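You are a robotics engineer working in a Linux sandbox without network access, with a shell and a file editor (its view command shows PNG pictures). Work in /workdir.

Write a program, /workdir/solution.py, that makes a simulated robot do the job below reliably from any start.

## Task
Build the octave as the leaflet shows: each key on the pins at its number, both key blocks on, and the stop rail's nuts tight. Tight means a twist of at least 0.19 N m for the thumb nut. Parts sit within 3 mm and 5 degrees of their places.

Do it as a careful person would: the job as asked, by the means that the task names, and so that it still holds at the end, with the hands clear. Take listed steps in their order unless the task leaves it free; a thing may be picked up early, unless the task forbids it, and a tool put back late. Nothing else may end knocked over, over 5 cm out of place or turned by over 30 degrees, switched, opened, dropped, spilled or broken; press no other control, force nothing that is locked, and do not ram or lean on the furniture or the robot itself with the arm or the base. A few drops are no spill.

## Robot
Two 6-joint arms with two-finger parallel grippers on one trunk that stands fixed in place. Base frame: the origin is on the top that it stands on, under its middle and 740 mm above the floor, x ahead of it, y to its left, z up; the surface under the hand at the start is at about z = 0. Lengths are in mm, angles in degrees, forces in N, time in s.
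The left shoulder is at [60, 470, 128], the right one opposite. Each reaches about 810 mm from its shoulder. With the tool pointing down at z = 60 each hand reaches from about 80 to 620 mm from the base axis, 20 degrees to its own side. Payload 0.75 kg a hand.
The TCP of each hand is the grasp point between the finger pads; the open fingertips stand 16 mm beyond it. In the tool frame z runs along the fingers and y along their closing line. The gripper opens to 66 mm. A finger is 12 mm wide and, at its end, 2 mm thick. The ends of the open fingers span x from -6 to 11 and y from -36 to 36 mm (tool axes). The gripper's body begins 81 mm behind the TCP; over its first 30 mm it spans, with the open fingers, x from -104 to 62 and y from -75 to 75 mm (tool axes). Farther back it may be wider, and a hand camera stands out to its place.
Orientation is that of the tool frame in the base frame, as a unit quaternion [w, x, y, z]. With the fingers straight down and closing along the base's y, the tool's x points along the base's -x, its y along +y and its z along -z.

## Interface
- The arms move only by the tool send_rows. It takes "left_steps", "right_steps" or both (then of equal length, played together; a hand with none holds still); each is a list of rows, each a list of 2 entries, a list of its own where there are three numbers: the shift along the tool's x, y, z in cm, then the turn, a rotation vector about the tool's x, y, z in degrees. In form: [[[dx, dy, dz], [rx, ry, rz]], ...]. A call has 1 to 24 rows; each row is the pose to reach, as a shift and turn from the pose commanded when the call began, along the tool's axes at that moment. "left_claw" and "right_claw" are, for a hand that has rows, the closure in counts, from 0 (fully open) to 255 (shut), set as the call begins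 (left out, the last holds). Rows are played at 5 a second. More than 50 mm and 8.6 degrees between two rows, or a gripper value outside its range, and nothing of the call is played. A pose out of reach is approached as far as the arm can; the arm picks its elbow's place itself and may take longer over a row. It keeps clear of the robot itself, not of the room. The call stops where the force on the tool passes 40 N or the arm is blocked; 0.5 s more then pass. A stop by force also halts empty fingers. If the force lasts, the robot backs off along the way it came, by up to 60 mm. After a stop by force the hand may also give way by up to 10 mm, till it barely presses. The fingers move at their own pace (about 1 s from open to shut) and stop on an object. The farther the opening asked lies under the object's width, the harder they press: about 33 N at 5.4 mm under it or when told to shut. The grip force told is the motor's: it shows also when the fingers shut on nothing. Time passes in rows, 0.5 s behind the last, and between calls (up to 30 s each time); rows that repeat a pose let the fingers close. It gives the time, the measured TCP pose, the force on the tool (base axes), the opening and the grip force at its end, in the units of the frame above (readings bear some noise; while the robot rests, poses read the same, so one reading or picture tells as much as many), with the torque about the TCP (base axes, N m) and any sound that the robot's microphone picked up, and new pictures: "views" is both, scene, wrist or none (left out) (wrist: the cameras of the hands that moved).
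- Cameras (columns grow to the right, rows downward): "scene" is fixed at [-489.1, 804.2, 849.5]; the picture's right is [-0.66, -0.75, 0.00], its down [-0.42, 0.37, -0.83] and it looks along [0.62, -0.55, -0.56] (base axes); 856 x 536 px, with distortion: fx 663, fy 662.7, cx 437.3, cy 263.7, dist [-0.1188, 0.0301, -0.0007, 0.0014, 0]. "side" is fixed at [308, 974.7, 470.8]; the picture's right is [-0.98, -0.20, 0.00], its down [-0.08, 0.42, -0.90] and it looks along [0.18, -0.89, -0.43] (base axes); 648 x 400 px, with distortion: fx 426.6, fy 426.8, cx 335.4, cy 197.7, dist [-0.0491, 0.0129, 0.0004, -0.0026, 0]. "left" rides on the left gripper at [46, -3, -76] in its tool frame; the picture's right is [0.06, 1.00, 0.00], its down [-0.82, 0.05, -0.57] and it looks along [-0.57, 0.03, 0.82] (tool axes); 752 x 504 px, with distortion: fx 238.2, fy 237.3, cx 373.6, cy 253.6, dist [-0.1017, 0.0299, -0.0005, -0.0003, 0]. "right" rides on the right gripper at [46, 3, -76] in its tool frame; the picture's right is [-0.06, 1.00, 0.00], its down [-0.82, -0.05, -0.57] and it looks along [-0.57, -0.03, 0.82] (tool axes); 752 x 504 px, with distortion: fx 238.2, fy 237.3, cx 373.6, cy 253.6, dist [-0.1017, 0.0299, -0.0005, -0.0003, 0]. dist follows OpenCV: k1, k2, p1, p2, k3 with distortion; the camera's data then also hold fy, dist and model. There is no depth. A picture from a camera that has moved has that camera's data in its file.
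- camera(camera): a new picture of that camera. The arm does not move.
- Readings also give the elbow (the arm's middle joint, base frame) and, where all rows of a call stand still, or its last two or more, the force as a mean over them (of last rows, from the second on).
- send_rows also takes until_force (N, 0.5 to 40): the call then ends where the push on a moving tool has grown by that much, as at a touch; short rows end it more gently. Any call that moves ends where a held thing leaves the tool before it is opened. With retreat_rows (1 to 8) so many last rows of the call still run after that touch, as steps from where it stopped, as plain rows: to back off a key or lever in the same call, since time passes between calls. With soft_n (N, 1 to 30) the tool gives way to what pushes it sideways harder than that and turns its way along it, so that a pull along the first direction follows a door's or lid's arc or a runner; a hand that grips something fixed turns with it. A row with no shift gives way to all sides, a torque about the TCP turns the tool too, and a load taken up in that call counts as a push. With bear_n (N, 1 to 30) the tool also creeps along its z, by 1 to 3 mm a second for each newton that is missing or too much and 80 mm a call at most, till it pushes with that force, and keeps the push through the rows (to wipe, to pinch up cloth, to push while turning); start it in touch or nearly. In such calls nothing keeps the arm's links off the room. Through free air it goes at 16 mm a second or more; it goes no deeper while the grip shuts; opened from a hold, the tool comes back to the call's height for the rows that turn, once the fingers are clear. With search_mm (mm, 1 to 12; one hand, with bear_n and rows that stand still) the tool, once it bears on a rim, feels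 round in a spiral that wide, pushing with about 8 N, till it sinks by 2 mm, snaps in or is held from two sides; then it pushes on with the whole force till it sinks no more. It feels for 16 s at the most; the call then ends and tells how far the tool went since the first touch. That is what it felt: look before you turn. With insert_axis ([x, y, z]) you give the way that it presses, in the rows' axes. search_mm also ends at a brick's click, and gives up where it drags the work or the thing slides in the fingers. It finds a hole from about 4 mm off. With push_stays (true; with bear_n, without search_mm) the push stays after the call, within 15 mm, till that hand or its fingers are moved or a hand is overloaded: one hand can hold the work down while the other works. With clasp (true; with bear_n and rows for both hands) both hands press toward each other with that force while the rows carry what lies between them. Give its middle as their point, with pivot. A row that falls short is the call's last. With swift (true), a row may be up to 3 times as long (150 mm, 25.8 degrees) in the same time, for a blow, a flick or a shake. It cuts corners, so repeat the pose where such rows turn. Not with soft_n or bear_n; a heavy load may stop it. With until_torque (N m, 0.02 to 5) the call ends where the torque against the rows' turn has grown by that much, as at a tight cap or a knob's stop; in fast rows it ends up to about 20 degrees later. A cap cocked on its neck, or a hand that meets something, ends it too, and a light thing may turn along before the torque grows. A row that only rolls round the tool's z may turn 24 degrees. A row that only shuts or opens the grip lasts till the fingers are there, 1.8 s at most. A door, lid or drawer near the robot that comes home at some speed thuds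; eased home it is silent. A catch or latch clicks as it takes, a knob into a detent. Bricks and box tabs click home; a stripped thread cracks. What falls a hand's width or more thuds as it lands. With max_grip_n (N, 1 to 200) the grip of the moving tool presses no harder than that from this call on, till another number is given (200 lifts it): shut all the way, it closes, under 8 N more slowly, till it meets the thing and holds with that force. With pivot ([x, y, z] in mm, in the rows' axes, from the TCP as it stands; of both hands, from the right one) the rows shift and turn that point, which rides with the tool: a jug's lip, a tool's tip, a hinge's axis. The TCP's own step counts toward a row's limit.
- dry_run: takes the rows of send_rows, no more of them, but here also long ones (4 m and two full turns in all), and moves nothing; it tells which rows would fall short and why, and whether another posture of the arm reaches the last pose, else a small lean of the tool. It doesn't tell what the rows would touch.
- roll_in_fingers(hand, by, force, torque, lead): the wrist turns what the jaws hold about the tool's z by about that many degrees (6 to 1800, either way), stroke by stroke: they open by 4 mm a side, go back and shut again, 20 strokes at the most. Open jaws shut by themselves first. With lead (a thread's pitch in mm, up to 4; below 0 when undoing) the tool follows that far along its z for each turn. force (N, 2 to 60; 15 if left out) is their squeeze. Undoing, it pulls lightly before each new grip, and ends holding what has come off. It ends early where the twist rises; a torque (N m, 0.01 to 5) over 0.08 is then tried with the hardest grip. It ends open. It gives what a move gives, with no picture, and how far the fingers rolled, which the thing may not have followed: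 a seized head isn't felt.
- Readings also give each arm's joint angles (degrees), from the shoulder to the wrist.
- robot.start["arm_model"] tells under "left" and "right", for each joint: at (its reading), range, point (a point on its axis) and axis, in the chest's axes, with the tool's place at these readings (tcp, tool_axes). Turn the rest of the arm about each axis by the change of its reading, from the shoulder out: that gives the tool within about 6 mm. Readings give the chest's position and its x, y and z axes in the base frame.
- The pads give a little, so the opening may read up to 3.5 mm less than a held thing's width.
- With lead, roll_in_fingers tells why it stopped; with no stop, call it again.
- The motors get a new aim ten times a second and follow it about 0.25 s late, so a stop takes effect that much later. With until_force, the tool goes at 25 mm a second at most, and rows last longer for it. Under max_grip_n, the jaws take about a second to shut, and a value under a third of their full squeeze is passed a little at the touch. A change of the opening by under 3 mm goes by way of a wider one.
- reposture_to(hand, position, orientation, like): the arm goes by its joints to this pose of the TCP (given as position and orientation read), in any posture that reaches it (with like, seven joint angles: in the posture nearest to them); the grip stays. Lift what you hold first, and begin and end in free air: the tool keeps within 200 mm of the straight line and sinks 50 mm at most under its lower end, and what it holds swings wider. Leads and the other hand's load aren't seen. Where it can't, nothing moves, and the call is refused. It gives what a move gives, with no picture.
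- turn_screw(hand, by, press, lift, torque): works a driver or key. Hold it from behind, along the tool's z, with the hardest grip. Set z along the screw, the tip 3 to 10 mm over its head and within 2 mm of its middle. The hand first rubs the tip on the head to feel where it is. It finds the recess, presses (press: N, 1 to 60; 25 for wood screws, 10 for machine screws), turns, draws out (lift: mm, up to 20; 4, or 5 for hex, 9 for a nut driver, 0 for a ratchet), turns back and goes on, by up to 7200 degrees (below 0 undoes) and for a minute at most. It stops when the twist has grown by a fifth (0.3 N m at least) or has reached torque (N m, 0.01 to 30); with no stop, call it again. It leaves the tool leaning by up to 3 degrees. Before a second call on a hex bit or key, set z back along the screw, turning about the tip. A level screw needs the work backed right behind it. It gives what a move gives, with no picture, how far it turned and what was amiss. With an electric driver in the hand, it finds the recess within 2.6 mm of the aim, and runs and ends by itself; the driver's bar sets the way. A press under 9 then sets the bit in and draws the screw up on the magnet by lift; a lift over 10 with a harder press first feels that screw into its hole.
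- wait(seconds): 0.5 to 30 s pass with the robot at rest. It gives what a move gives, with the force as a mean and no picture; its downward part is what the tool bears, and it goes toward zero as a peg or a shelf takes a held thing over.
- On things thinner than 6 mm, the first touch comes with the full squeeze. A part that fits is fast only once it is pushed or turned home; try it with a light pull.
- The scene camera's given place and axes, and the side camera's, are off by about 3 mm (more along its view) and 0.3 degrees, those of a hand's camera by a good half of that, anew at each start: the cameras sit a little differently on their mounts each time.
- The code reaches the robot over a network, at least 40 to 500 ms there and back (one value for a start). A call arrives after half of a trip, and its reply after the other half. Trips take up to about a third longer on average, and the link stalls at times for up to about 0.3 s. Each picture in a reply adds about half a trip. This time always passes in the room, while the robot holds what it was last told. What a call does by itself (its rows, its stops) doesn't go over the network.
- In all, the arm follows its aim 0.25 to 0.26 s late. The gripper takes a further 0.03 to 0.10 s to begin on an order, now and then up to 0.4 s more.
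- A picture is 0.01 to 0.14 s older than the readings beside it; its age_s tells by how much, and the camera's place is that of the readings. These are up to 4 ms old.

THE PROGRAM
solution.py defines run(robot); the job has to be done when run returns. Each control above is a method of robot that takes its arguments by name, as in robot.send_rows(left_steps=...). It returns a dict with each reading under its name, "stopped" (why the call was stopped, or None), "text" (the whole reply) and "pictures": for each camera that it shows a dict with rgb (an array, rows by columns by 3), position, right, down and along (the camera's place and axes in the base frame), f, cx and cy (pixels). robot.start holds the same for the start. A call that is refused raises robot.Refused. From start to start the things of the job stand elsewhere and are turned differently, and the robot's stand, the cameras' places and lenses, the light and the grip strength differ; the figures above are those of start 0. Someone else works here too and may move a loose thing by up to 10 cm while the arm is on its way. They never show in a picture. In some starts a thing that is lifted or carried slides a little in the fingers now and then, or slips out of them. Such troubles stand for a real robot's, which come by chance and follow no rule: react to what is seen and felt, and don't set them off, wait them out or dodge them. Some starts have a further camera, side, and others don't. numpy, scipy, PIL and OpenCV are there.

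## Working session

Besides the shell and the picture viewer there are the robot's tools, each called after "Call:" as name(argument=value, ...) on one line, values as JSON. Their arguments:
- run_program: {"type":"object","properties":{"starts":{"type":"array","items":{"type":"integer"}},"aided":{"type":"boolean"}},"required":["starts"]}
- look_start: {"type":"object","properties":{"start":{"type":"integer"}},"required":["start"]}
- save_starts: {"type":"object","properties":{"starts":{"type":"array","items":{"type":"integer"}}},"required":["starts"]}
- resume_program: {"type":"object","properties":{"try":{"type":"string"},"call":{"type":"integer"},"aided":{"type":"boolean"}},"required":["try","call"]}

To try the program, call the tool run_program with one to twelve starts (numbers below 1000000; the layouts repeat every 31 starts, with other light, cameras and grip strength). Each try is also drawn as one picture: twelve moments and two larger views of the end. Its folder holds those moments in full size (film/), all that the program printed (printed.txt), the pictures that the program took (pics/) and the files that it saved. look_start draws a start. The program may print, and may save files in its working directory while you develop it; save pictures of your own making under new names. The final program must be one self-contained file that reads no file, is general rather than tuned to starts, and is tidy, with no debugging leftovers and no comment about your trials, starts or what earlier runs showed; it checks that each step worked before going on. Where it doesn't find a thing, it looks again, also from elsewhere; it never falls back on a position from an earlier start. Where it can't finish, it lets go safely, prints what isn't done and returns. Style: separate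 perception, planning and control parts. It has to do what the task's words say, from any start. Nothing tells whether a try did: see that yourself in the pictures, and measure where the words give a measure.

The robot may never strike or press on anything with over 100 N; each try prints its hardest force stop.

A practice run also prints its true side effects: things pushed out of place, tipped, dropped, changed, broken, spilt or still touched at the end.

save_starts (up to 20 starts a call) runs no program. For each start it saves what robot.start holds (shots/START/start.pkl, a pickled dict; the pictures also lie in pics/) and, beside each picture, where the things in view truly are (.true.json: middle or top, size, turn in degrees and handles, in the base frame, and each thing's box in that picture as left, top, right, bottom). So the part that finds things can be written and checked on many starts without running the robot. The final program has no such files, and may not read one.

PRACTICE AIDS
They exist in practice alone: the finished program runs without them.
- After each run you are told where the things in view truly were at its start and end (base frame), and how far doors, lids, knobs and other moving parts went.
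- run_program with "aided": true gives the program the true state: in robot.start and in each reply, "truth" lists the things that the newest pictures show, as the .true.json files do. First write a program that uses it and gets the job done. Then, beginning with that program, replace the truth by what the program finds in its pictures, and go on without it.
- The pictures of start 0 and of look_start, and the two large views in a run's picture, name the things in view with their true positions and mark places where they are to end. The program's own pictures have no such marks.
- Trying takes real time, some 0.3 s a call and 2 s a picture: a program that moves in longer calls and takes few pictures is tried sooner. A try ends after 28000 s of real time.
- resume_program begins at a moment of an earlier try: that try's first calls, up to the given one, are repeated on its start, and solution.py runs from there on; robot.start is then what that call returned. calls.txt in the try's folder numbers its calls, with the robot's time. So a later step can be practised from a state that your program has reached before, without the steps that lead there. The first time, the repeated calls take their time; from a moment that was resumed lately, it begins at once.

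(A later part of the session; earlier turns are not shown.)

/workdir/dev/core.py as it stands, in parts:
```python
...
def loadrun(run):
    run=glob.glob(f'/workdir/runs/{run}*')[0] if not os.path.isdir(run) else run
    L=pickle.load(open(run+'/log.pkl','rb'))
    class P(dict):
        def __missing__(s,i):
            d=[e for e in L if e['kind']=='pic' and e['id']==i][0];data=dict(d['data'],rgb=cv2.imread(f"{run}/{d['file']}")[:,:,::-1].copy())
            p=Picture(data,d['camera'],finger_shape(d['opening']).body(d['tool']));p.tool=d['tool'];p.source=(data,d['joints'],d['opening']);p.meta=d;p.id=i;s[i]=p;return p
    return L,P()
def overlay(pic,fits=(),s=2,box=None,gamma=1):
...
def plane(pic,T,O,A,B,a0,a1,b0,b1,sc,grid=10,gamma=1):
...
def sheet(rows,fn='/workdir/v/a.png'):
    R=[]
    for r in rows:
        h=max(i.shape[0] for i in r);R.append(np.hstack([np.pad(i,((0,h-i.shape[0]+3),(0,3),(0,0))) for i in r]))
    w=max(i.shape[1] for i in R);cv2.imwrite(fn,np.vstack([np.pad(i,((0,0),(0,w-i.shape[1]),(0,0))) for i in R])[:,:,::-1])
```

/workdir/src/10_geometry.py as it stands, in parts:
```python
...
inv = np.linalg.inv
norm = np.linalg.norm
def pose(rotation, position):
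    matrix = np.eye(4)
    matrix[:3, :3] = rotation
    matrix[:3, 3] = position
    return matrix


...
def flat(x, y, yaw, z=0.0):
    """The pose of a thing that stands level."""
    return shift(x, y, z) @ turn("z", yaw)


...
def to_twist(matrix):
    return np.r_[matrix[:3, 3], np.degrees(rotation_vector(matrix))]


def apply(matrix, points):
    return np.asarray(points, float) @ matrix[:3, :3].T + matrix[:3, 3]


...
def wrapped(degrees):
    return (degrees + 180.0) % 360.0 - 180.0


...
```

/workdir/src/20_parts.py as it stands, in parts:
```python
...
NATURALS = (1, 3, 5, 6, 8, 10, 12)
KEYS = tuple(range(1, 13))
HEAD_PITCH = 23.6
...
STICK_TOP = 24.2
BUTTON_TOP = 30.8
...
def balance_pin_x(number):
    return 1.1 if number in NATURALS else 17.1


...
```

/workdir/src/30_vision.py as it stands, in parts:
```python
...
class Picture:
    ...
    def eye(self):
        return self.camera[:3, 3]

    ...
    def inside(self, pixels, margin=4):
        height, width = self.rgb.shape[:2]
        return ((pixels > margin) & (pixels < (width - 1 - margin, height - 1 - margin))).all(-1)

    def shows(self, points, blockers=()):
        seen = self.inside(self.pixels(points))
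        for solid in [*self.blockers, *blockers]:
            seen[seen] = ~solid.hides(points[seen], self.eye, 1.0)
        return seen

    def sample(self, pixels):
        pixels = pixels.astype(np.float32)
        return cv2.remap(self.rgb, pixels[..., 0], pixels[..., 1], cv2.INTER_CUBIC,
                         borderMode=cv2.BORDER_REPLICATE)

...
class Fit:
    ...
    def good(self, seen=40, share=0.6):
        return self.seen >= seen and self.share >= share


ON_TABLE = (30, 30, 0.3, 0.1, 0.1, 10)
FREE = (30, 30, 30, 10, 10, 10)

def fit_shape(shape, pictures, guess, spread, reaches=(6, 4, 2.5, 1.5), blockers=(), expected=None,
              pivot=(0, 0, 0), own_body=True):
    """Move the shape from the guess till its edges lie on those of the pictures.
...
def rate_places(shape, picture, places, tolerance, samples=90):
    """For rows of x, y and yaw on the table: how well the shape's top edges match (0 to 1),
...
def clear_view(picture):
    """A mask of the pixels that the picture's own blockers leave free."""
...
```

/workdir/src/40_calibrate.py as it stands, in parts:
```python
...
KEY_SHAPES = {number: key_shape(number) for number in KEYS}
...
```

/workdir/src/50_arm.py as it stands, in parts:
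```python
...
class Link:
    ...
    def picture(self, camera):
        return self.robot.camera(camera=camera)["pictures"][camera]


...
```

View /workdir/v/a.png

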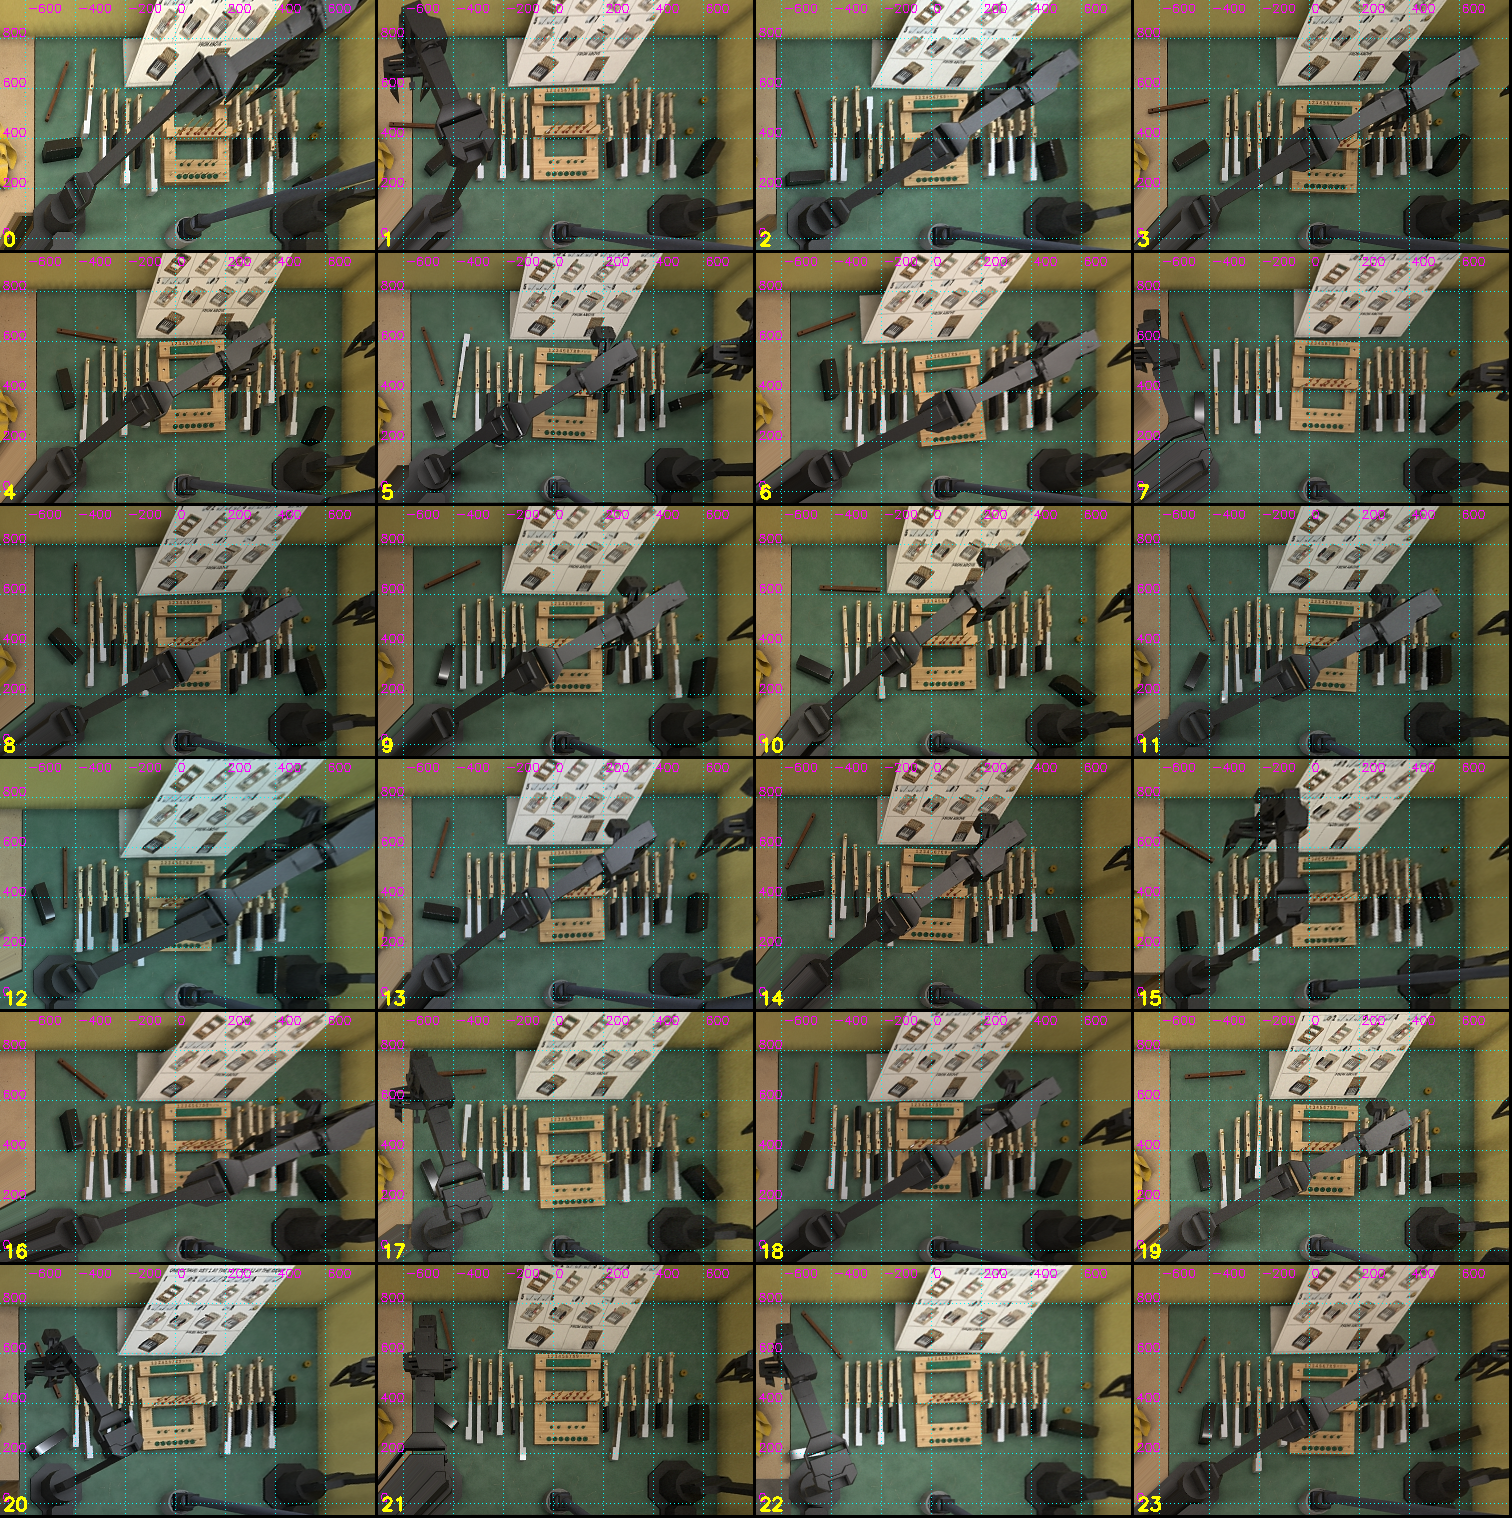

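```bash
cd /workdir; cat > src/42_keys.py <<'EOF'
# ----------------------------------------------------------------------------
# Perception: the keys
# ----------------------------------------------------------------------------


def top_view(picture, placement, x_range, y_range, z, step):
    """The picture laid onto a level plane of a part: colours, where they are valid, and the points."""
    xs, ys = np.arange(*x_range, step), np.arange(*y_range, step)
    points = apply(placement, np.stack(np.meshgrid(xs, ys, [z], indexing="ij"), -1)[:, :, 0])
    pixels = picture.pixels(points)
    clear = clear_view(picture)
    column, row = np.moveaxis(np.clip(np.round(pixels), 0, np.array(clear.shape[::-1]) - 1).astype(int), -1, 0)
    return picture.sample(pixels), picture.inside(pixels) & clear[row, column], points


def near_view(picture, z, step, radius):
    """The top view of what lies round the camera's foot."""
    x, y = picture.eye[:2]
    return top_view(picture, np.eye(4), (x - radius, x + radius), (y - radius, y + radius), z, step)


def mortise_spots(picture):
    """Dark red spots on light wood at the height of a lying key's mortise."""
    colours, valid, points = near_view(picture, BUTTON_TOP, 1.0, 1.3 * picture.eye[2])
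    green = np.log(cv2.GaussianBlur(colours[..., 1], (0, 0), 1.0).clip(0) + 15)
    around = cv2.morphologyEx(green, cv2.MORPH_CLOSE, cv2.getStructuringElement(cv2.MORPH_ELLIPSE, (11, 11)))
    smooth = cv2.GaussianBlur(colours, (0, 0), 1.5)
    depth = cv2.GaussianBlur((around - green) * (smooth[..., 0] > 1.15 * smooth[..., 1]), (0, 0), 2.0)
    peaks = valid & (depth > 0.25) & (depth >= cv2.dilate(depth, np.ones((11, 11))))
    return points[peaks][np.argsort(-depth[peaks])[:40]]


def key_places(picture, keep_out):
    """Rough poses of lying keys, each with the number of a key of its kind."""
    yaws = np.arange(0, 360, 2.0)
    found = []
    for spot in mortise_spots(picture):
        if keep_out(spot):
            continue
        rated = []
        for number in (3, 2):
            back = balance_pin_x(number) * np.c_[np.cos(np.radians(yaws)), np.sin(np.radians(yaws))]
            places = np.c_[spot[:2] - back, yaws]
            rating, coverage = rate_places(KEY_SHAPES[number], picture, places, 3)
            merit = (rating * coverage + 0.1) / (coverage + 0.3)
            for half in (slice(0, 90), slice(90, 180)):
                pass
            best = merit.argmax()
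            opposite = np.where(np.abs(wrapped(yaws - yaws[best])) > 170, merit, 0).argmax()
            rated += [(merit[i], number, flat(*places[i])) for i in (best, opposite)]
        if max(merit for merit, _, _ in rated) > 0.45:
            found.append(rated)
    return found
EOF
cat > dev/a3.py <<'EOF'
from core import *
import time
out=[];store=[]
for run in ('006_start2','006_start12'):
  L,P=loadrun(run);fr=[e for e in L if e['kind']=='calib'][0]['frame']
  ko=lambda p:(np.abs(apply(inv(fr),p)[:2])<(174,126)).all()
  for i in (14,15,20,21):
    p=P[i];t0=time.time();F=key_places(p,ko);t1=time.time();fits=[]
    for rated in F:
        c=[(fit_shape(KEY_SHAPES[n],[p],T,(10,10,2,.3,.3,5),(6,4,2.5,1.5)),n,m) for m,n,T in rated]
        f,n,m=max(c,key=lambda c:c[0].share);fits.append(f)
        print(run,i,n,to_twist(f.pose),f.seen,[ (round(c[2],2),round(c[0].share,2)) for c in c])
        if f.share>.5:store.append((run,i,n,f.pose))
    print(len(mortise_spots(p)),t1-t0,time.time()-t1);out.append(overlay(p,fits,1,(0,0,752,330)))
sheet([out[i:i+2] for i in range(0,8,2)]);pickle.dump(store,open('dev/keys1.pkl','wb'))
EOF
python3 dev/a3.py
```

```text
006_start2 14 3 [369.66 251.64   0.67   0.01  -0.1  179.38] 235 [(np.float64(0.84), np.float64(0.99)), (np.float64(0.67), np.float64(0.63)), (np.float64(0.73), np.float64(0.75)), (np.float64(0.7), np.float64(0.68))]
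006_start2 14 2 [289.23 209.83   0.73  -0.02  -0.06  -0.73] 175 [(np.float64(0.6), np.float64(0.51)), (np.float64(0.57), np.float64(0.54)), (np.float64(0.81), np.float64(0.95)), (np.float64(0.6), np.float64(0.57))]
006_start2 14 3 [380.62 167.6    0.55   0.07  -0.     0.19] 235 [(np.float64(0.81), np.float64(0.9)), (np.float64(0.67), np.float64(0.62)), (np.float64(0.73), np.float64(0.76)), (np.float64(0.73), np.float64(0.73))]
006_start2 14 2 [ 373.71 -153.69   -0.06    0.      0.01  135.88] 167 [(np.float64(0.57), np.float64(0.29)), (np.float64(0.56), np.float64(0.35)), (np.float64(0.57), np.float64(0.36)), (np.float64(0.5), np.float64(0.39))]
006_start2 14 3 [ 377.16 -141.41   -1.86    0.23   -0.    167.67] 210 [(np.float64(0.59), np.float64(0.41)), (np.float64(0.58), np.float64(0.35)), (np.float64(0.56), np.float64(0.37)), (np.float64(0.53), np.float64(0.32))]
006_start2 14 2 [634.28 137.12   0.1    0.    -0.01 -42.35] 136 [(np.float64(0.43), np.float64(0.28)), (np.float64(0.39), np.float64(0.27)), (np.float64(0.49), np.float64(0.45)), (np.float64(0.4), np.float64(0.29))]
006_start2 14 2 [632.03 126.52   0.    -0.    -0.01 -51.47] 117 [(np.float64(0.49), np.float64(0.31)), (np.float64(0.38), np.float64(0.2)), (np.float64(0.56), np.float64(0.53)), (np.float64(0.48), np.float64(0.38))]
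006_start2 14 2 [627.35 118.67   0.09   0.01  -0.01 -57.68] 106 [(np.float64(0.46), np.float64(0.42)), (np.float64(0.38), np.float64(0.3)), (np.float64(0.59), np.float64(0.54)), (np.float64(0.48), np.float64(0.41))]
006_start2 14 2 [ 328.85 -133.35   -0.14   -0.     -0.02  -23.75] 161 [(np.float64(0.58), np.float64(0.35)), (np.float64(0.5), np.float64(0.32)), (np.float64(0.58), np.float64(0.39)), (np.float64(0.5), np.float64(0.24))]
006_start2 14 3 [ 670.5   116.41    2.65    0.14    0.05 -146.09] 152 [(np.float64(0.47), np.float64(0.26)), (np.float64(0.46), np.float64(0.33)), (np.float64(0.48), np.float64(0.3)), (np.float64(0.46), np.float64(0.33))]
006_start2 14 2 [599.5  -89.68   0.02  -0.01   0.   -32.2 ] 97 [(np.float64(0.46), np.float64(0.36)), (np.float64(0.4), np.float64(0.33)), (np.float64(0.45), np.float64(0.54)), (np.float64(0.37), np.float64(0.36))]
40 0.34831881523132324 0.8869483470916748
006_start2 15 2 [436.29 296.08   1.18  -0.12  -0.03   0.25] 183 [(np.float64(0.66), np.float64(0.58)), (np.float64(0.64), np.float64(0.56)), (np.float64(0.8), np.float64(0.96)), (np.float64(0.7), np.float64(0.6))]
006_start2 15 3 [394.68 350.99   0.87  -0.04  -0.07  -3.21] 235 [(np.float64(0.83), np.float64(0.88)), (np.float64(0.68), np.float64(0.67)), (np.float64(0.73), np.float64(0.84)), (np.float64(0.71), np.float64(0.84))]
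006_start2 15 3 [370.28 251.08   1.19  -0.04   0.19 179.42] 171 [(np.float64(0.79), np.float64(0.99)), (np.float64(0.67), np.float64(0.64)), (np.float64(0.75), np.float64(0.81)), (np.float64(0.69), np.float64(0.68))]
006_start2 15 3 [397.65 388.81   0.62   0.01  -0.04  -0.68] 235 [(np.float64(0.79), np.float64(0.88)), (np.float64(0.67), np.float64(0.66)), (np.float64(0.73), np.float64(0.81)), (np.float64(0.72), np.float64(0.82))]
006_start2 15 3 [381.35 167.18   1.8   -0.04  -0.06   0.21] 164 [(np.float64(0.79), np.float64(0.98)), (np.float64(0.71), np.float64(0.72)), (np.float64(0.78), np.float64(0.73)), (np.float64(0.73), np.float64(0.81))]
006_start2 15 3 [431.71 140.11   0.17  -0.     0.02  14.58] 188 [(np.float64(0.46), np.float64(0.28)), (np.float64(0.42), np.float64(0.33)), (np.float64(0.48), np.float64(0.32)), (np.float64(0.39), np.float64(0.23))]
006_start2 15 3 [ 410.68  137.95    0.04    0.     -0.01 -162.94] 189 [(np.float64(0.5), np.float64(0.32)), (np.float64(0.46), np.float64(0.3)), (np.float64(0.47), np.float64(0.29)), (np.float64(0.45), np.float64(0.27))]
006_start2 15 2 [556.49 386.48  -0.34   0.01  -0.09 178.95] 174 [(np.float64(0.5), np.float64(0.47)), (np.float64(0.44), np.float64(0.38)), (np.float64(0.58), np.float64(0.6)), (np.float64(0.42), np.float64(0.34))]
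006_start2 15 2 [496.16 138.59   0.51   0.03   0.01 168.81] 173 [(np.float64(0.49), np.float64(0.32)), (np.float64(0.45), np.float64(0.28)), (np.float64(0.48), np.float64(0.36)), (np.float64(0.4), np.float64(0.27))]
19 0.30707859992980957 1.0659892559051514
006_start2 20 2 [ 406.33 -167.01   -1.04   -0.01   -0.02    0.93] 190 [(np.float64(0.62), np.float64(0.55)), (np.float64(0.6), np.float64(0.62)), (np.float64(0.81), np.float64(0.97)), (np.float64(0.64), np.float64(0.41))]
006_start2 20 3 [ 406.   -227.67   -0.54    0.01    0.23   -0.72] 235 [(np.float64(0.81), np.float64(0.88)), (np.float64(0.67), np.float64(0.72)), (np.float64(0.74), np.float64(0.85)), (np.float64(0.72), np.float64(0.84))]
006_start2 20 2 [ 387.47 -255.91   -1.41    0.01   -0.06   -0.35] 190 [(np.float64(0.59), np.float64(0.55)), (np.float64(0.56), np.float64(0.53)), (np.float64(0.8), np.float64(0.96)), (np.float64(0.61), np.float64(0.6))]
34 0.27082276344299316 0.3252592086791992
006_start2 21 3 [ 385.18 -384.81   -0.93    0.04    0.4    -0.84] 235 [(np.float64(0.84), np.float64(0.9)), (np.float64(0.66), np.float64(0.66)), (np.float64(0.74), np.float64(0.8)), (np.float64(0.71), np.float64(0.82))]
006_start2 21 3 [ 412.48 -296.71   -0.78   -0.05    0.24    1.16] 235 [(np.float64(0.83), np.float64(0.89)), (np.float64(0.67), np.float64(0.61)), (np.float64(0.74), np.float64(0.77)), (np.float64(0.73), np.float64(0.69))]
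006_start2 21 2 [ 386.82 -255.66   -0.93    0.05   -0.01   -0.72] 152 [(np.float64(0.67), np.float64(0.61)), (np.float64(0.64), np.float64(0.61)), (np.float64(0.81), np.float64(1.0)), (np.float64(0.69), np.float64(0.61))]
006_start2 21 2 [ 411.58 -341.44   -2.14   -0.02    0.08   -4.46] 174 [(np.float64(0.66), np.float64(0.61)), (np.float64(0.63), np.float64(0.53)), (np.float64(0.81), np.float64(0.95)), (np.float64(0.67), np.float64(0.67))]
006_start2 21 3 [ 405.38 -228.12   -0.65   -0.04    0.01   -0.93] 134 [(np.float64(0.75), np.float64(1.0)), (np.float64(0.72), np.float64(0.74)), (np.float64(0.77), np.float64(0.77)), (np.float64(0.74), np.float64(0.82))]
006_start2 21 2 [ 445.04 -151.57   -0.29   -0.02   -0.   -175.91] 169 [(np.float64(0.52), np.float64(0.4)), (np.float64(0.5), np.float64(0.34)), (np.float64(0.51), np.float64(0.46)), (np.float64(0.47), np.float64(0.29))]
006_start2 21 3 [ 410.03 -162.3     0.85   -0.07   -0.02  176.57] 170 [(np.float64(0.5), np.float64(0.33)), (np.float64(0.49), np.float64(0.43)), (np.float64(0.52), np.float64(0.38)), (np.float64(0.52), np.float64(0.4))]
006_start2 21 2 [ 405.66 -167.71    0.1     0.08   -0.03    0.52] 164 [(np.float64(0.76), np.float64(0.42)), (np.float64(0.76), np.float64(0.59)), (np.float64(0.79), np.float64(0.95)), (np.float64(0.75), np.float64(0.45))]
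006_start2 21 2 [ 409.91 -249.24    0.02    0.01   -0.01  159.08] 131 [(np.float64(0.44), np.float64(0.24)), (np.float64(0.41), np.float64(0.24)), (np.float64(0.46), np.float64(0.19)), (np.float64(0.41), np.float64(0.29))]
006_start2 21 2 [ 304.3  -153.39    0.16    0.01   -0.01   -5.13] 112 [(np.float64(0.6), np.float64(0.52)), (np.float64(0.57), np.float64(0.49)), (np.float64(0.66), np.float64(0.56)), (np.float64(0.51), np.float64(0.27))]
006_start2 21 3 [ 468.5  -153.66   -0.9    -0.1     0.01  169.16] 175 [(np.float64(0.47), np.float64(0.38)), (np.float64(0.45), np.float64(0.36)), (np.float64(0.49), np.float64(0.28)), (np.float64(0.41), np.float64(0.21))]
006_start2 21 2 [ 321.61 -153.51   -0.08   -0.01   -0.01   -5.74] 129 [(np.float64(0.56), np.float64(0.45)), (np.float64(0.52), np.float64(0.44)), (np.float64(0.56), np.float64(0.47)), (np.float64(0.43), np.float64(0.27))]
006_start2 21 3 [ 445.82 -154.68    0.45    0.03   -0.02  168.03] 180 [(np.float64(0.48), np.float64(0.47)), (np.float64(0.45), np.float64(0.33)), (np.float64(0.55), np.float64(0.33)), (np.float64(0.45), np.float64(0.22))]
006_start2 21 3 [ 333.75 -157.45    0.03    0.01   -0.02   -3.82] 137 [(np.float64(0.57), np.float64(0.49)), (np.float64(0.53), np.float64(0.49)), (np.float64(0.58), np.float64(0.44)), (np.float64(0.46), np.float64(0.23))]
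006_start2 21 3 [ 482.11 -162.13   -0.55   -0.01   -0.    178.91] 170 [(np.float64(0.48), np.float64(0.37)), (np.float64(0.43), np.float64(0.39)), (np.float64(0.47), np.float64(0.36)), (np.float64(0.41), np.float64(0.37))]
006_start2 21 2 [ 455.77 -254.81    0.03   -0.     -0.    162.1 ] 154 [(np.float64(0.42), np.float64(0.25)), (np.float64(0.4), np.float64(0.21)), (np.float64(0.52), np.float64(0.28)), (np.float64(0.44), np.float64(0.25))]
006_start2 21 3 [ 367.17 -158.38   -0.19   -0.01   -0.01  174.57] 173 [(np.float64(0.55), np.float64(0.43)), (np.float64(0.53), np.float64(0.41)), (np.float64(0.54), np.float64(0.37)), (np.float64(0.47), np.float64(0.36))]
006_start2 21 2 [ 519.21 -242.64    1.37   -0.06   -0.   -174.55] 118 [(np.float64(0.44), np.float64(0.23)), (np.float64(0.42), np.float64(0.24)), (np.float64(0.46), np.float64(0.33)), (np.float64(0.36), np.float64(0.31))]
006_start2 21 3 [ 375.05 -141.55    0.7    -0.     -0.02  -12.85] 172 [(np.float64(0.51), np.float64(0.36)), (np.float64(0.48), np.float64(0.32)), (np.float64(0.52), np.float64(0.33)), (np.float64(0.45), np.float64(0.36))]
31 0.3400914669036865 1.5227856636047363
006_start12 14 2 [328.53 221.11  -0.58   0.01  -0.16   1.89] 175 [(np.float64(0.58), np.float64(0.58)), (np.float64(0.57), np.float64(0.54)), (np.float64(0.81), np.float64(0.95)), (np.float64(0.6), np.float64(0.53))]
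006_start12 14 3 [345.72 264.93  -0.3   -0.01   0.01  -0.18] 192 [(np.float64(0.82), np.float64(0.99)), (np.float64(0.66), np.float64(0.64)), (np.float64(0.77), np.float64(0.75)), (np.float64(0.72), np.float64(0.78))]
006_start12 14 3 [289.96 175.51  -0.42   0.07   0.02   1.92] 235 [(np.float64(0.79), np.float64(0.88)), (np.float64(0.67), np.float64(0.69)), (np.float64(0.74), np.float64(0.81)), (np.float64(0.73), np.float64(0.78))]
006_start12 14 2 [583.35 141.09   0.37  -0.    -0.02 -56.48] 119 [(np.float64(0.43), np.float64(0.42)), (np.float64(0.41), np.float64(0.34)), (np.float64(0.57), np.float64(0.47)), (np.float64(0.45), np.float64(0.32))]
006_start12 14 2 [581.8  133.82  -0.09  -0.01  -0.01 -53.18] 115 [(np.float64(0.45), np.float64(0.32)), (np.float64(0.43), np.float64(0.26)), (np.float64(0.59), np.float64(0.46)), (np.float64(0.5), np.float64(0.3))]
006_start12 14 2 [579.6  126.58   0.1   -0.    -0.02 -60.51] 101 [(np.float64(0.44), np.float64(0.37)), (np.float64(0.44), np.float64(0.4)), (np.float64(0.57), np.float64(0.49)), (np.float64(0.49), np.float64(0.43))]
006_start12 14 2 [589.63 149.74   0.04   0.     0.01 -58.57] 126 [(np.float64(0.4), np.float64(0.27)), (np.float64(0.39), np.float64(0.3)), (np.float64(0.47), np.float64(0.4)), (np.float64(0.39), np.float64(0.3))]
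006_start12 14 2 [703.64 156.03   0.15   0.    -0.   -45.41] 153 [(np.float64(0.45), np.float64(0.29)), (np.float64(0.43), np.float64(0.25)), (np.float64(0.56), np.float64(0.3)), (np.float64(0.47), np.float64(0.29))]
006_start12 14 2 [720.7  140.99  -0.4   -0.01   0.01 -42.56] 144 [(np.float64(0.46), np.float64(0.28)), (np.float64(0.43), np.float64(0.28)), (np.float64(0.55), np.float64(0.41)), (np.float64(0.49), np.float64(0.38))]
006_start12 14 2 [596.04 -87.82  -0.18   0.04  -0.   148.82] 143 [(np.float64(0.46), np.float64(0.29)), (np.float64(0.4), np.float64(0.35)), (np.float64(0.47), np.float64(0.37)), (np.float64(0.39), np.float64(0.44))]
006_start12 14 2 [729.95 137.3   -0.03  -0.01   0.   -31.89] 155 [(np.float64(0.48), np.float64(0.32)), (np.float64(0.48), np.float64(0.36)), (np.float64(0.58), np.float64(0.4)), (np.float64(0.57), np.float64(0.38))]
006_start12 14 2 [602.38 113.06   0.09   0.     0.    33.73] 152 [(np.float64(0.42), np.float64(0.28)), (np.float64(0.39), np.float64(0.3)), (np.float64(0.5), np.float64(0.32)), (np.float64(0.45), np.float64(0.32))]
40 0.30900049209594727 1.1636545658111572
006_start12 15 2 [371.97 307.27  -0.58  -0.07  -0.12   2.13] 190 [(np.float64(0.63), np.float64(0.56)), (np.float64(0.62), np.float64(0.54)), (np.float64(0.81), np.float64(0.98)), (np.float64(0.64), np.float64(0.45))]
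006_start12 15 3 [343.95 399.65   0.11   0.02   0.02   0.55] 220 [(np.float64(0.8), np.float64(0.92)), (np.float64(0.66), np.float64(0.68)), (np.float64(0.74), np.float64(0.78)), (np.float64(0.72), np.float64(0.77))]
006_start12 15 3 [352.67 364.8    0.09  -0.01   0.01  -0.26] 235 [(np.float64(0.77), np.float64(0.89)), (np.float64(0.67), np.float64(0.75)), (np.float64(0.75), np.float64(0.86)), (np.float64(0.73), np.float64(0.82))]
006_start12 15 3 [ 381.22  140.63   -0.82   -0.04    0.01 -176.41] 184 [(np.float64(0.47), np.float64(0.39)), (np.float64(0.44), np.float64(0.46)), (np.float64(0.47), np.float64(0.43)), (np.float64(0.47), np.float64(0.46))]
006_start12 15 2 [579.92 107.07  -0.07  -0.01   0.01 -57.65] 115 [(np.float64(0.41), np.float64(0.36)), (np.float64(0.39), np.float64(0.36)), (np.float64(0.53), np.float64(0.48)), (np.float64(0.49), np.float64(0.53))]
006_start12 15 3 [552.89 127.08  -3.89   0.01  -0.09  -3.4 ] 151 [(np.float64(0.48), np.float64(0.44)), (np.float64(0.4), np.float64(0.3)), (np.float64(0.55), np.float64(0.41)), (np.float64(0.47), np.float64(0.32))]
006_start12 15 2 [587.63  68.36   0.11   0.01   0.01 -55.34] 148 [(np.float64(0.43), np.float64(0.3)), (np.float64(0.37), np.float64(0.3)), (np.float64(0.48), np.float64(0.3)), (np.float64(0.46), np.float64(0.44))]
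006_start12 15 2 [ 444.46  186.3    -0.03    0.     -0.   -174.62] 143 [(np.float64(0.55), np.float64(0.38)), (np.float64(0.51), np.float64(0.45)), (np.float64(0.62), np.float64(0.49)), (np.float64(0.51), np.float64(0.3))]
33 0.31147241592407227 0.8277270793914795
006_start12 20 2 [ 335.62 -151.94   -1.25   -0.1    -0.08   -2.07] 191 [(np.float64(0.61), np.float64(0.56)), (np.float64(0.58), np.float64(0.53)), (np.float64(0.8), np.float64(0.98)), (np.float64(0.67), np.float64(0.51))]
006_start12 20 2 [ 348.69 -247.1    -1.19    0.04   -0.14    0.93] 174 [(np.float64(0.63), np.float64(0.48)), (np.float64(0.62), np.float64(0.48)), (np.float64(0.81), np.float64(0.95)), (np.float64(0.66), np.float64(0.59))]
006_start12 20 2 [ 317.94 -210.76   -2.99    0.07    0.02 -179.71] 169 [(np.float64(0.75), np.float64(0.88)), (np.float64(0.66), np.float64(0.73)), (np.float64(0.74), np.float64(0.89)), (np.float64(0.73), np.float64(0.89))]
006_start12 20 2 [568.7  128.56  -0.06  -0.01   0.01  19.46] 129 [(np.float64(0.46), np.float64(0.42)), (np.float64(0.45), np.float64(0.45)), (np.float64(0.49), np.float64(0.47)), (np.float64(0.41), np.float64(0.42))]
006_start12 20 2 [ 238.23 -121.4     0.98    0.      0.01  -14.01] 184 [(np.float64(0.37), np.float64(0.25)), (np.float64(0.37), np.float64(0.25)), (np.float64(0.46), np.float64(0.29)), (np.float64(0.32), np.float64(0.19))]
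006_start12 20 2 [ 214.08 -122.48    2.36    0.01    0.11  -11.72] 185 [(np.float64(0.37), np.float64(0.24)), (np.float64(0.36), np.float64(0.26)), (np.float64(0.48), np.float64(0.32)), (np.float64(0.29), np.float64(0.24))]
006_start12 20 2 [564.15 125.13   0.01   0.01  -0.03  -9.35] 124 [(np.float64(0.46), np.float64(0.37)), (np.float64(0.35), np.float64(0.27)), (np.float64(0.48), np.float64(0.5)), (np.float64(0.48), np.float64(0.38))]
006_start12 20 2 [ 749.1  -110.81   -0.07    0.04   -0.02  160.36] 140 [(np.float64(0.48), np.float64(0.31)), (np.float64(0.47), np.float64(0.34)), (np.float64(0.52), np.float64(0.4)), (np.float64(0.5), np.float64(0.31))]
006_start12 20 2 [599.51 133.17   0.48   0.05  -0.02 144.21] 141 [(np.float64(0.46), np.float64(0.36)), (np.float64(0.42), np.float64(0.36)), (np.float64(0.44), np.float64(0.4)), (np.float64(0.37), np.float64(0.43))]
40 0.3731119632720947 0.9651241302490234
006_start12 21 3 [ 353.01 -290.1    -0.95   -0.13   -0.04    0.27] 234 [(np.float64(0.85), np.float64(0.89)), (np.float64(0.68), np.float64(0.67)), (np.float64(0.74), np.float64(0.75)), (np.float64(0.73), np.float64(0.85))]
006_start12 21 2 [ 349.1  -246.86   -1.2    -0.09   -0.02    0.57] 139 [(np.float64(0.68), np.float64(0.62)), (np.float64(0.63), np.float64(0.58)), (np.float64(0.79), np.float64(0.97)), (np.float64(0.67), np.float64(0.56))]
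006_start12 21 3 [ 389.41 -382.75   -0.86   -0.01   -0.01   -2.51] 235 [(np.float64(0.85), np.float64(0.9)), (np.float64(0.64), np.float64(0.66)), (np.float64(0.75), np.float64(0.85)), (np.float64(0.73), np.float64(0.87))]
006_start12 21 2 [ 347.18 -332.66   -1.32   -0.04   -0.1     0.85] 176 [(np.float64(0.63), np.float64(0.49)), (np.float64(0.59), np.float64(0.58)), (np.float64(0.81), np.float64(0.99)), (np.float64(0.62), np.float64(0.52))]
006_start12 21 2 [ 336.07 -152.68   -0.98   -0.08    0.01   -1.96] 138 [(np.float64(0.69), np.float64(0.69)), (np.float64(0.68), np.float64(0.7)), (np.float64(0.82), np.float64(0.98)), (np.float64(0.71), np.float64(0.68))]
006_start12 21 2 [ 440.18 -135.33    0.     -0.03   -0.   -171.82] 165 [(np.float64(0.43), np.float64(0.32)), (np.float64(0.41), np.float64(0.32)), (np.float64(0.48), np.float64(0.44)), (np.float64(0.42), np.float64(0.33))]
006_start12 21 2 [ 416.32 -134.96    0.02   -0.02   -0.   -169.51] 153 [(np.float64(0.47), np.float64(0.33)), (np.float64(0.44), np.float64(0.36)), (np.float64(0.46), np.float64(0.34)), (np.float64(0.44), np.float64(0.38))]
006_start12 21 2 [ 466.93 -134.89   -0.14    0.01    0.   -173.12] 181 [(np.float64(0.42), np.float64(0.35)), (np.float64(0.4), np.float64(0.33)), (np.float64(0.47), np.float64(0.43)), (np.float64(0.32), np.float64(0.27))]
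006_start12 21 3 [ 429.36 -137.48    0.08    0.      0.01  -20.16] 191 [(np.float64(0.42), np.float64(0.28)), (np.float64(0.4), np.float64(0.3)), (np.float64(0.45), np.float64(0.27)), (np.float64(0.44), np.float64(0.28))]
006_start12 21 2 [ 485.47 -164.46   -0.17   -0.02    0.    173.44] 163 [(np.float64(0.64), np.float64(0.47)), (np.float64(0.64), np.float64(0.42)), (np.float64(0.68), np.float64(0.51)), (np.float64(0.59), np.float64(0.42))]
006_start12 21 2 [567.13 -87.73   0.01   0.     0.01  30.76] 113 [(np.float64(0.44), np.float64(0.39)), (np.float64(0.41), np.float64(0.38)), (np.float64(0.48), np.float64(0.62)), (np.float64(0.42), np.float64(0.43))]
006_start12 21 2 [ 334.55 -115.8    -0.4     0.      0.    -20.26] 155 [(np.float64(0.5), np.float64(0.37)), (np.float64(0.42), np.float64(0.34)), (np.float64(0.49), np.float64(0.38)), (np.float64(0.44), np.float64(0.37))]
006_start12 21 2 [568.31 -73.08   0.24   0.01  -0.    49.49] 158 [(np.float64(0.43), np.float64(0.44)), (np.float64(0.42), np.float64(0.37)), (np.float64(0.49), np.float64(0.5)), (np.float64(0.41), np.float64(0.34))]
006_start12 21 3 [581.74 -52.17  -0.86  -0.02   0.04  44.29] 194 [(np.float64(0.46), np.float64(0.43)), (np.float64(0.4), np.float64(0.35)), (np.float64(0.49), np.float64(0.41)), (np.float64(0.39), np.float64(0.3))]
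006_start12 21 2 [ 427.5  -250.44   -0.31    0.      0.    174.93] 123 [(np.float64(0.58), np.float64(0.47)), (np.float64(0.53), np.float64(0.54)), (np.float64(0.68), np.float64(0.6)), (np.float64(0.63), np.float64(0.63))]
006_start12 21 2 [570.56 -75.45  -0.13   0.     0.   -70.03] 117 [(np.float64(0.45), np.float64(0.39)), (np.float64(0.42), np.float64(0.32)), (np.float64(0.48), np.float64(0.45)), (np.float64(0.43), np.float64(0.35))]
006_start12 21 2 [ 466.98 -386.15   -1.24   -0.07    0.01  177.61] 174 [(np.float64(0.58), np.float64(0.61)), (np.float64(0.55), np.float64(0.59)), (np.float64(0.69), np.float64(0.77)), (np.float64(0.6), np.float64(0.66))]
32 0.40221333503723145 1.6394217014312744
```

View /workdir/v/a.png

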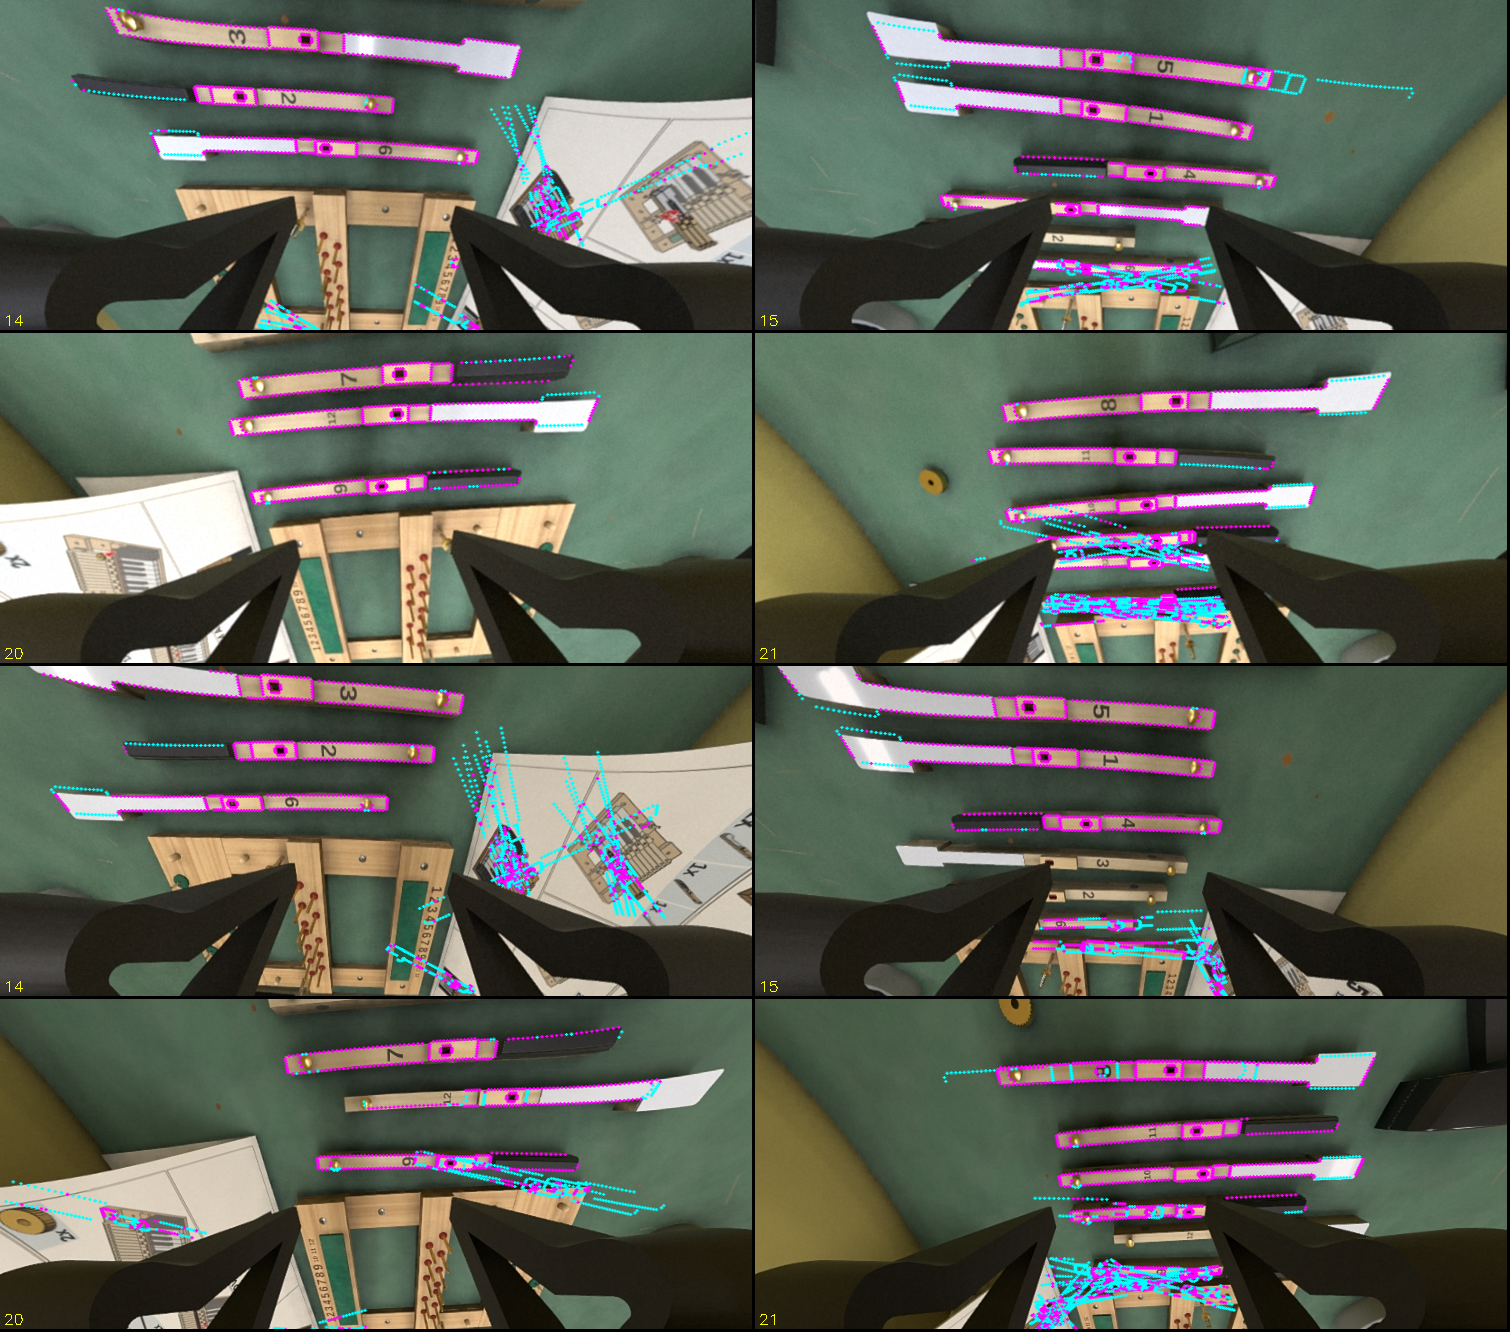

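```bash
cd /workdir; python3 - <<'EOF'
import re
s=open('src/42_keys.py').read()
s=s[:s.index('def key_places')]+'''def strip_colour(picture, key, x0, x1, z):
    """The typical colour along a stretch of a key's middle line, or None if it is out of sight."""
    points = apply(key, np.linspace((x0, 0, z), (x1, 0, z), 15))
    points = points[picture.shows(points)]
    return np.median(picture.colours(points), axis=0) if len(points) >= 3 else None


def kind_of_key(picture, key):
    """The numbers that a key lying like this may have, by its ivory or ebony; none if it is no key."""
    stick, cover = strip_colour(picture, key, 36, 120, STICK_TOP), strip_colour(picture, key, -115, -35, 30)
    if stick is None or cover is None or stick[0] < 1.04 * stick[2] or stick[0] < 0.95 * stick[1]:
        return ()
    warmth = np.log((stick[0] + 10) / (stick[2] + 10) * (cover[2] + 10) / (cover[0] + 10))
    if cover[0] < 0.55 * stick[0]:
        return SHARPS
    return NATURALS if warmth > 0.05 and cover[2] > stick[2] else ()


def find_keys(picture, ignore):
    """The keys that lie upright in the picture, as their poses and the numbers that they may have."""
    yaws = np.arange(0, 360, 2.0)
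    found = []
    for spot in mortise_spots(picture):
        if ignore(spot):
            continue
        fits = []
        for number in (NATURALS[1], SHARPS[0]):
            back = balance_pin_x(number) * np.c_[np.cos(np.radians(yaws)), np.sin(np.radians(yaws))]
            places = np.c_[spot[:2] - back, yaws]
            rating, coverage = rate_places(KEY_SHAPES[number], picture, places, 3)
            merit = (rating * coverage + 0.1) / (coverage + 0.3)
            turned = np.where(np.abs(wrapped(yaws - yaws[merit.argmax()])) > 170, merit, 0)
            for i in (merit.argmax(), turned.argmax()):
                kind = kind_of_key(picture, flat(*places[i])) if merit[i] > 0.55 else ()
                if number in kind:
                    fits += [(fit_shape(KEY_SHAPES[n], [picture], flat(*places[i]), LYING), kind) for n in kind]
        fit, kind = max(fits, key=lambda pair: pair[0].share, default=(None, ()))
        if kind and fit.good(90, 0.8):
            found.append((fit, kind))
    return found
'''
open('src/42_keys.py','w').write(s)
s=open('src/20_parts.py').read()
s=s.replace("KEYS = tuple(range(1, 13))","SHARPS = (2, 4, 7, 9, 11)\nKEYS = tuple(range(1, 13))")
open('src/20_parts.py','w').write(s)
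s=open('src/30_vision.py').read()
s=s.replace("FREE = (30,","LYING = (10, 10, 2, 0.3, 0.3, 5)\nFREE = (30,")
open('src/30_vision.py','w').write(s)
EOF
cat > dev/a3.py <<'EOF'
from core import *
import time
out=[];store=[]
for run in ('006_start2','006_start12'):
  L,P=loadrun(run);fr=[e for e in L if e['kind']=='calib'][0]['frame']
  ko=lambda p:(np.abs(apply(inv(fr),p)[:2])<(174,126)).all()
  for i in range(26):
    p=P[i];t0=time.time();F=find_keys(p,ko)
    print(run,i,round(time.time()-t0,1),[(int(f.pose[1,3]),len(k),round(float(f.share),2)) for f,k in F])
    for f,k in F:
        d=norm(apply(f.pose,(60,0,24))-p.eye)
        if d<270 and p.shows(apply(f.pose,[(50,0,24),(70,0,24)])).all():out.append((d,plane(p,f.pose,(0,0,STICK_TOP),(0,-1,0),(1,0,0),-9,9,48,72,6,0)));store.append((run,i,f.pose,d))
o=np.argsort([d for d,_ in out]);ims=[out[i][1] for i in o]
sheet([ims[i:i+13] for i in range(0,len(ims),13)]);pickle.dump([store[i] for i in o],open('dev/keys1.pkl','wb'))
EOF
python3 dev/a3.py
```

```text
006_start2 0 0.4 [(214, 5, 0.98)]
006_start2 1 0.7 [(174, 7, 1.0)]
006_start2 2 0.4 [(173, 7, 0.99)]
006_start2 3 0.3 [(-160, 5, 0.98)]
006_start2 4 0.3 [(175, 7, 1.0)]
006_start2 5 0.1 []
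006_start2 6 0.2 []
006_start2 7 0.3 []
006_start2 8 0.4 [(-167, 5, 0.96)]
006_start2 9 0.4 [(-165, 5, 0.97)]
006_start2 10 0.6 [(-166, 5, 0.99), (166, 7, 0.98)]
006_start2 11 0.3 [(-166, 5, 1.0)]
006_start2 12 0.1 []
006_start2 13 0.2 []
006_start2 14 0.7 [(251, 7, 0.99), (209, 5, 0.95), (167, 7, 1.0)]
006_start2 15 1.0 [(296, 5, 0.96), (350, 7, 1.0), (251, 7, 0.99), (388, 7, 1.0), (167, 7, 0.98)]
006_start2 16 1.0 [(389, 7, 1.0), (352, 7, 0.98), (296, 5, 0.95), (251, 7, 1.0), (167, 7, 0.99)]
006_start2 17 0.3 []
006_start2 18 0.7 [(251, 7, 1.0), (352, 7, 1.0), (389, 7, 1.0)]
006_start2 19 0.7 [(209, 5, 0.92), (390, 7, 0.99)]
006_start2 20 0.5 [(-167, 5, 0.98), (-227, 7, 1.0), (-255, 5, 0.96)]
006_start2 21 1.0 [(-384, 7, 0.99), (-296, 7, 1.0), (-255, 5, 1.0), (-341, 5, 0.96), (-229, 7, 1.0), (-168, 5, 0.95)]
006_start2 22 2.7 [(-386, 5, 0.81), (-342, 5, 0.96), (-296, 7, 0.99), (-256, 5, 0.95), (-228, 7, 0.98), (-167, 5, 0.97)]
006_start2 23 0.7 []
006_start2 24 1.3 [(-384, 7, 1.0), (-298, 7, 0.99), (-227, 7, 1.0), (-255, 5, 0.96), (-341, 5, 0.92)]
006_start2 25 0.6 [(-385, 7, 0.99)]
006_start12 0 1.0 [(-231, 7, 0.97), (-273, 5, 0.95), (-171, 5, 0.97), (160, 7, 0.98)]
006_start12 1 0.3 []
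006_start12 2 0.6 [(177, 7, 0.99)]
006_start12 3 0.4 [(-148, 5, 0.98)]
006_start12 4 0.6 [(265, 7, 1.0), (222, 5, 0.97)]
006_start12 5 0.1 []
006_start12 6 0.5 [(-150, 5, 0.95), (222, 5, 0.97)]
006_start12 7 0.7 [(171, 7, 1.0), (-214, 7, 1.0)]
006_start12 8 0.7 [(-153, 5, 0.98)]
006_start12 9 0.3 []
006_start12 10 0.6 [(175, 7, 0.98)]
006_start12 11 0.4 [(-247, 5, 0.98)]
006_start12 12 0.1 []
006_start12 13 0.5 []
006_start12 14 1.0 [(221, 5, 0.95), (264, 7, 0.99), (175, 7, 1.0)]
006_start12 15 1.1 [(307, 5, 0.98), (399, 7, 1.0), (364, 7, 1.0)]
006_start12 16 1.3 [(307, 5, 0.97), (265, 7, 0.99), (221, 5, 1.0)]
006_start12 17 0.5 []
006_start12 18 1.3 [(307, 5, 0.97), (365, 7, 1.0), (400, 7, 1.0)]
006_start12 19 0.9 [(173, 7, 1.0)]
006_start12 20 0.9 [(-151, 5, 0.98), (-247, 5, 0.95), (-210, 7, 1.0)]
006_start12 21 1.8 [(-290, 7, 0.99), (-246, 5, 0.97), (-382, 7, 0.99), (-332, 5, 0.99)]
006_start12 22 1.9 [(-291, 5, 0.8), (-247, 5, 0.97), (-152, 5, 0.98)]
006_start12 23 0.4 []
006_start12 24 1.4 [(-290, 7, 1.0), (-332, 5, 0.99), (-383, 7, 1.0)]
006_start12 25 0.5 []
```

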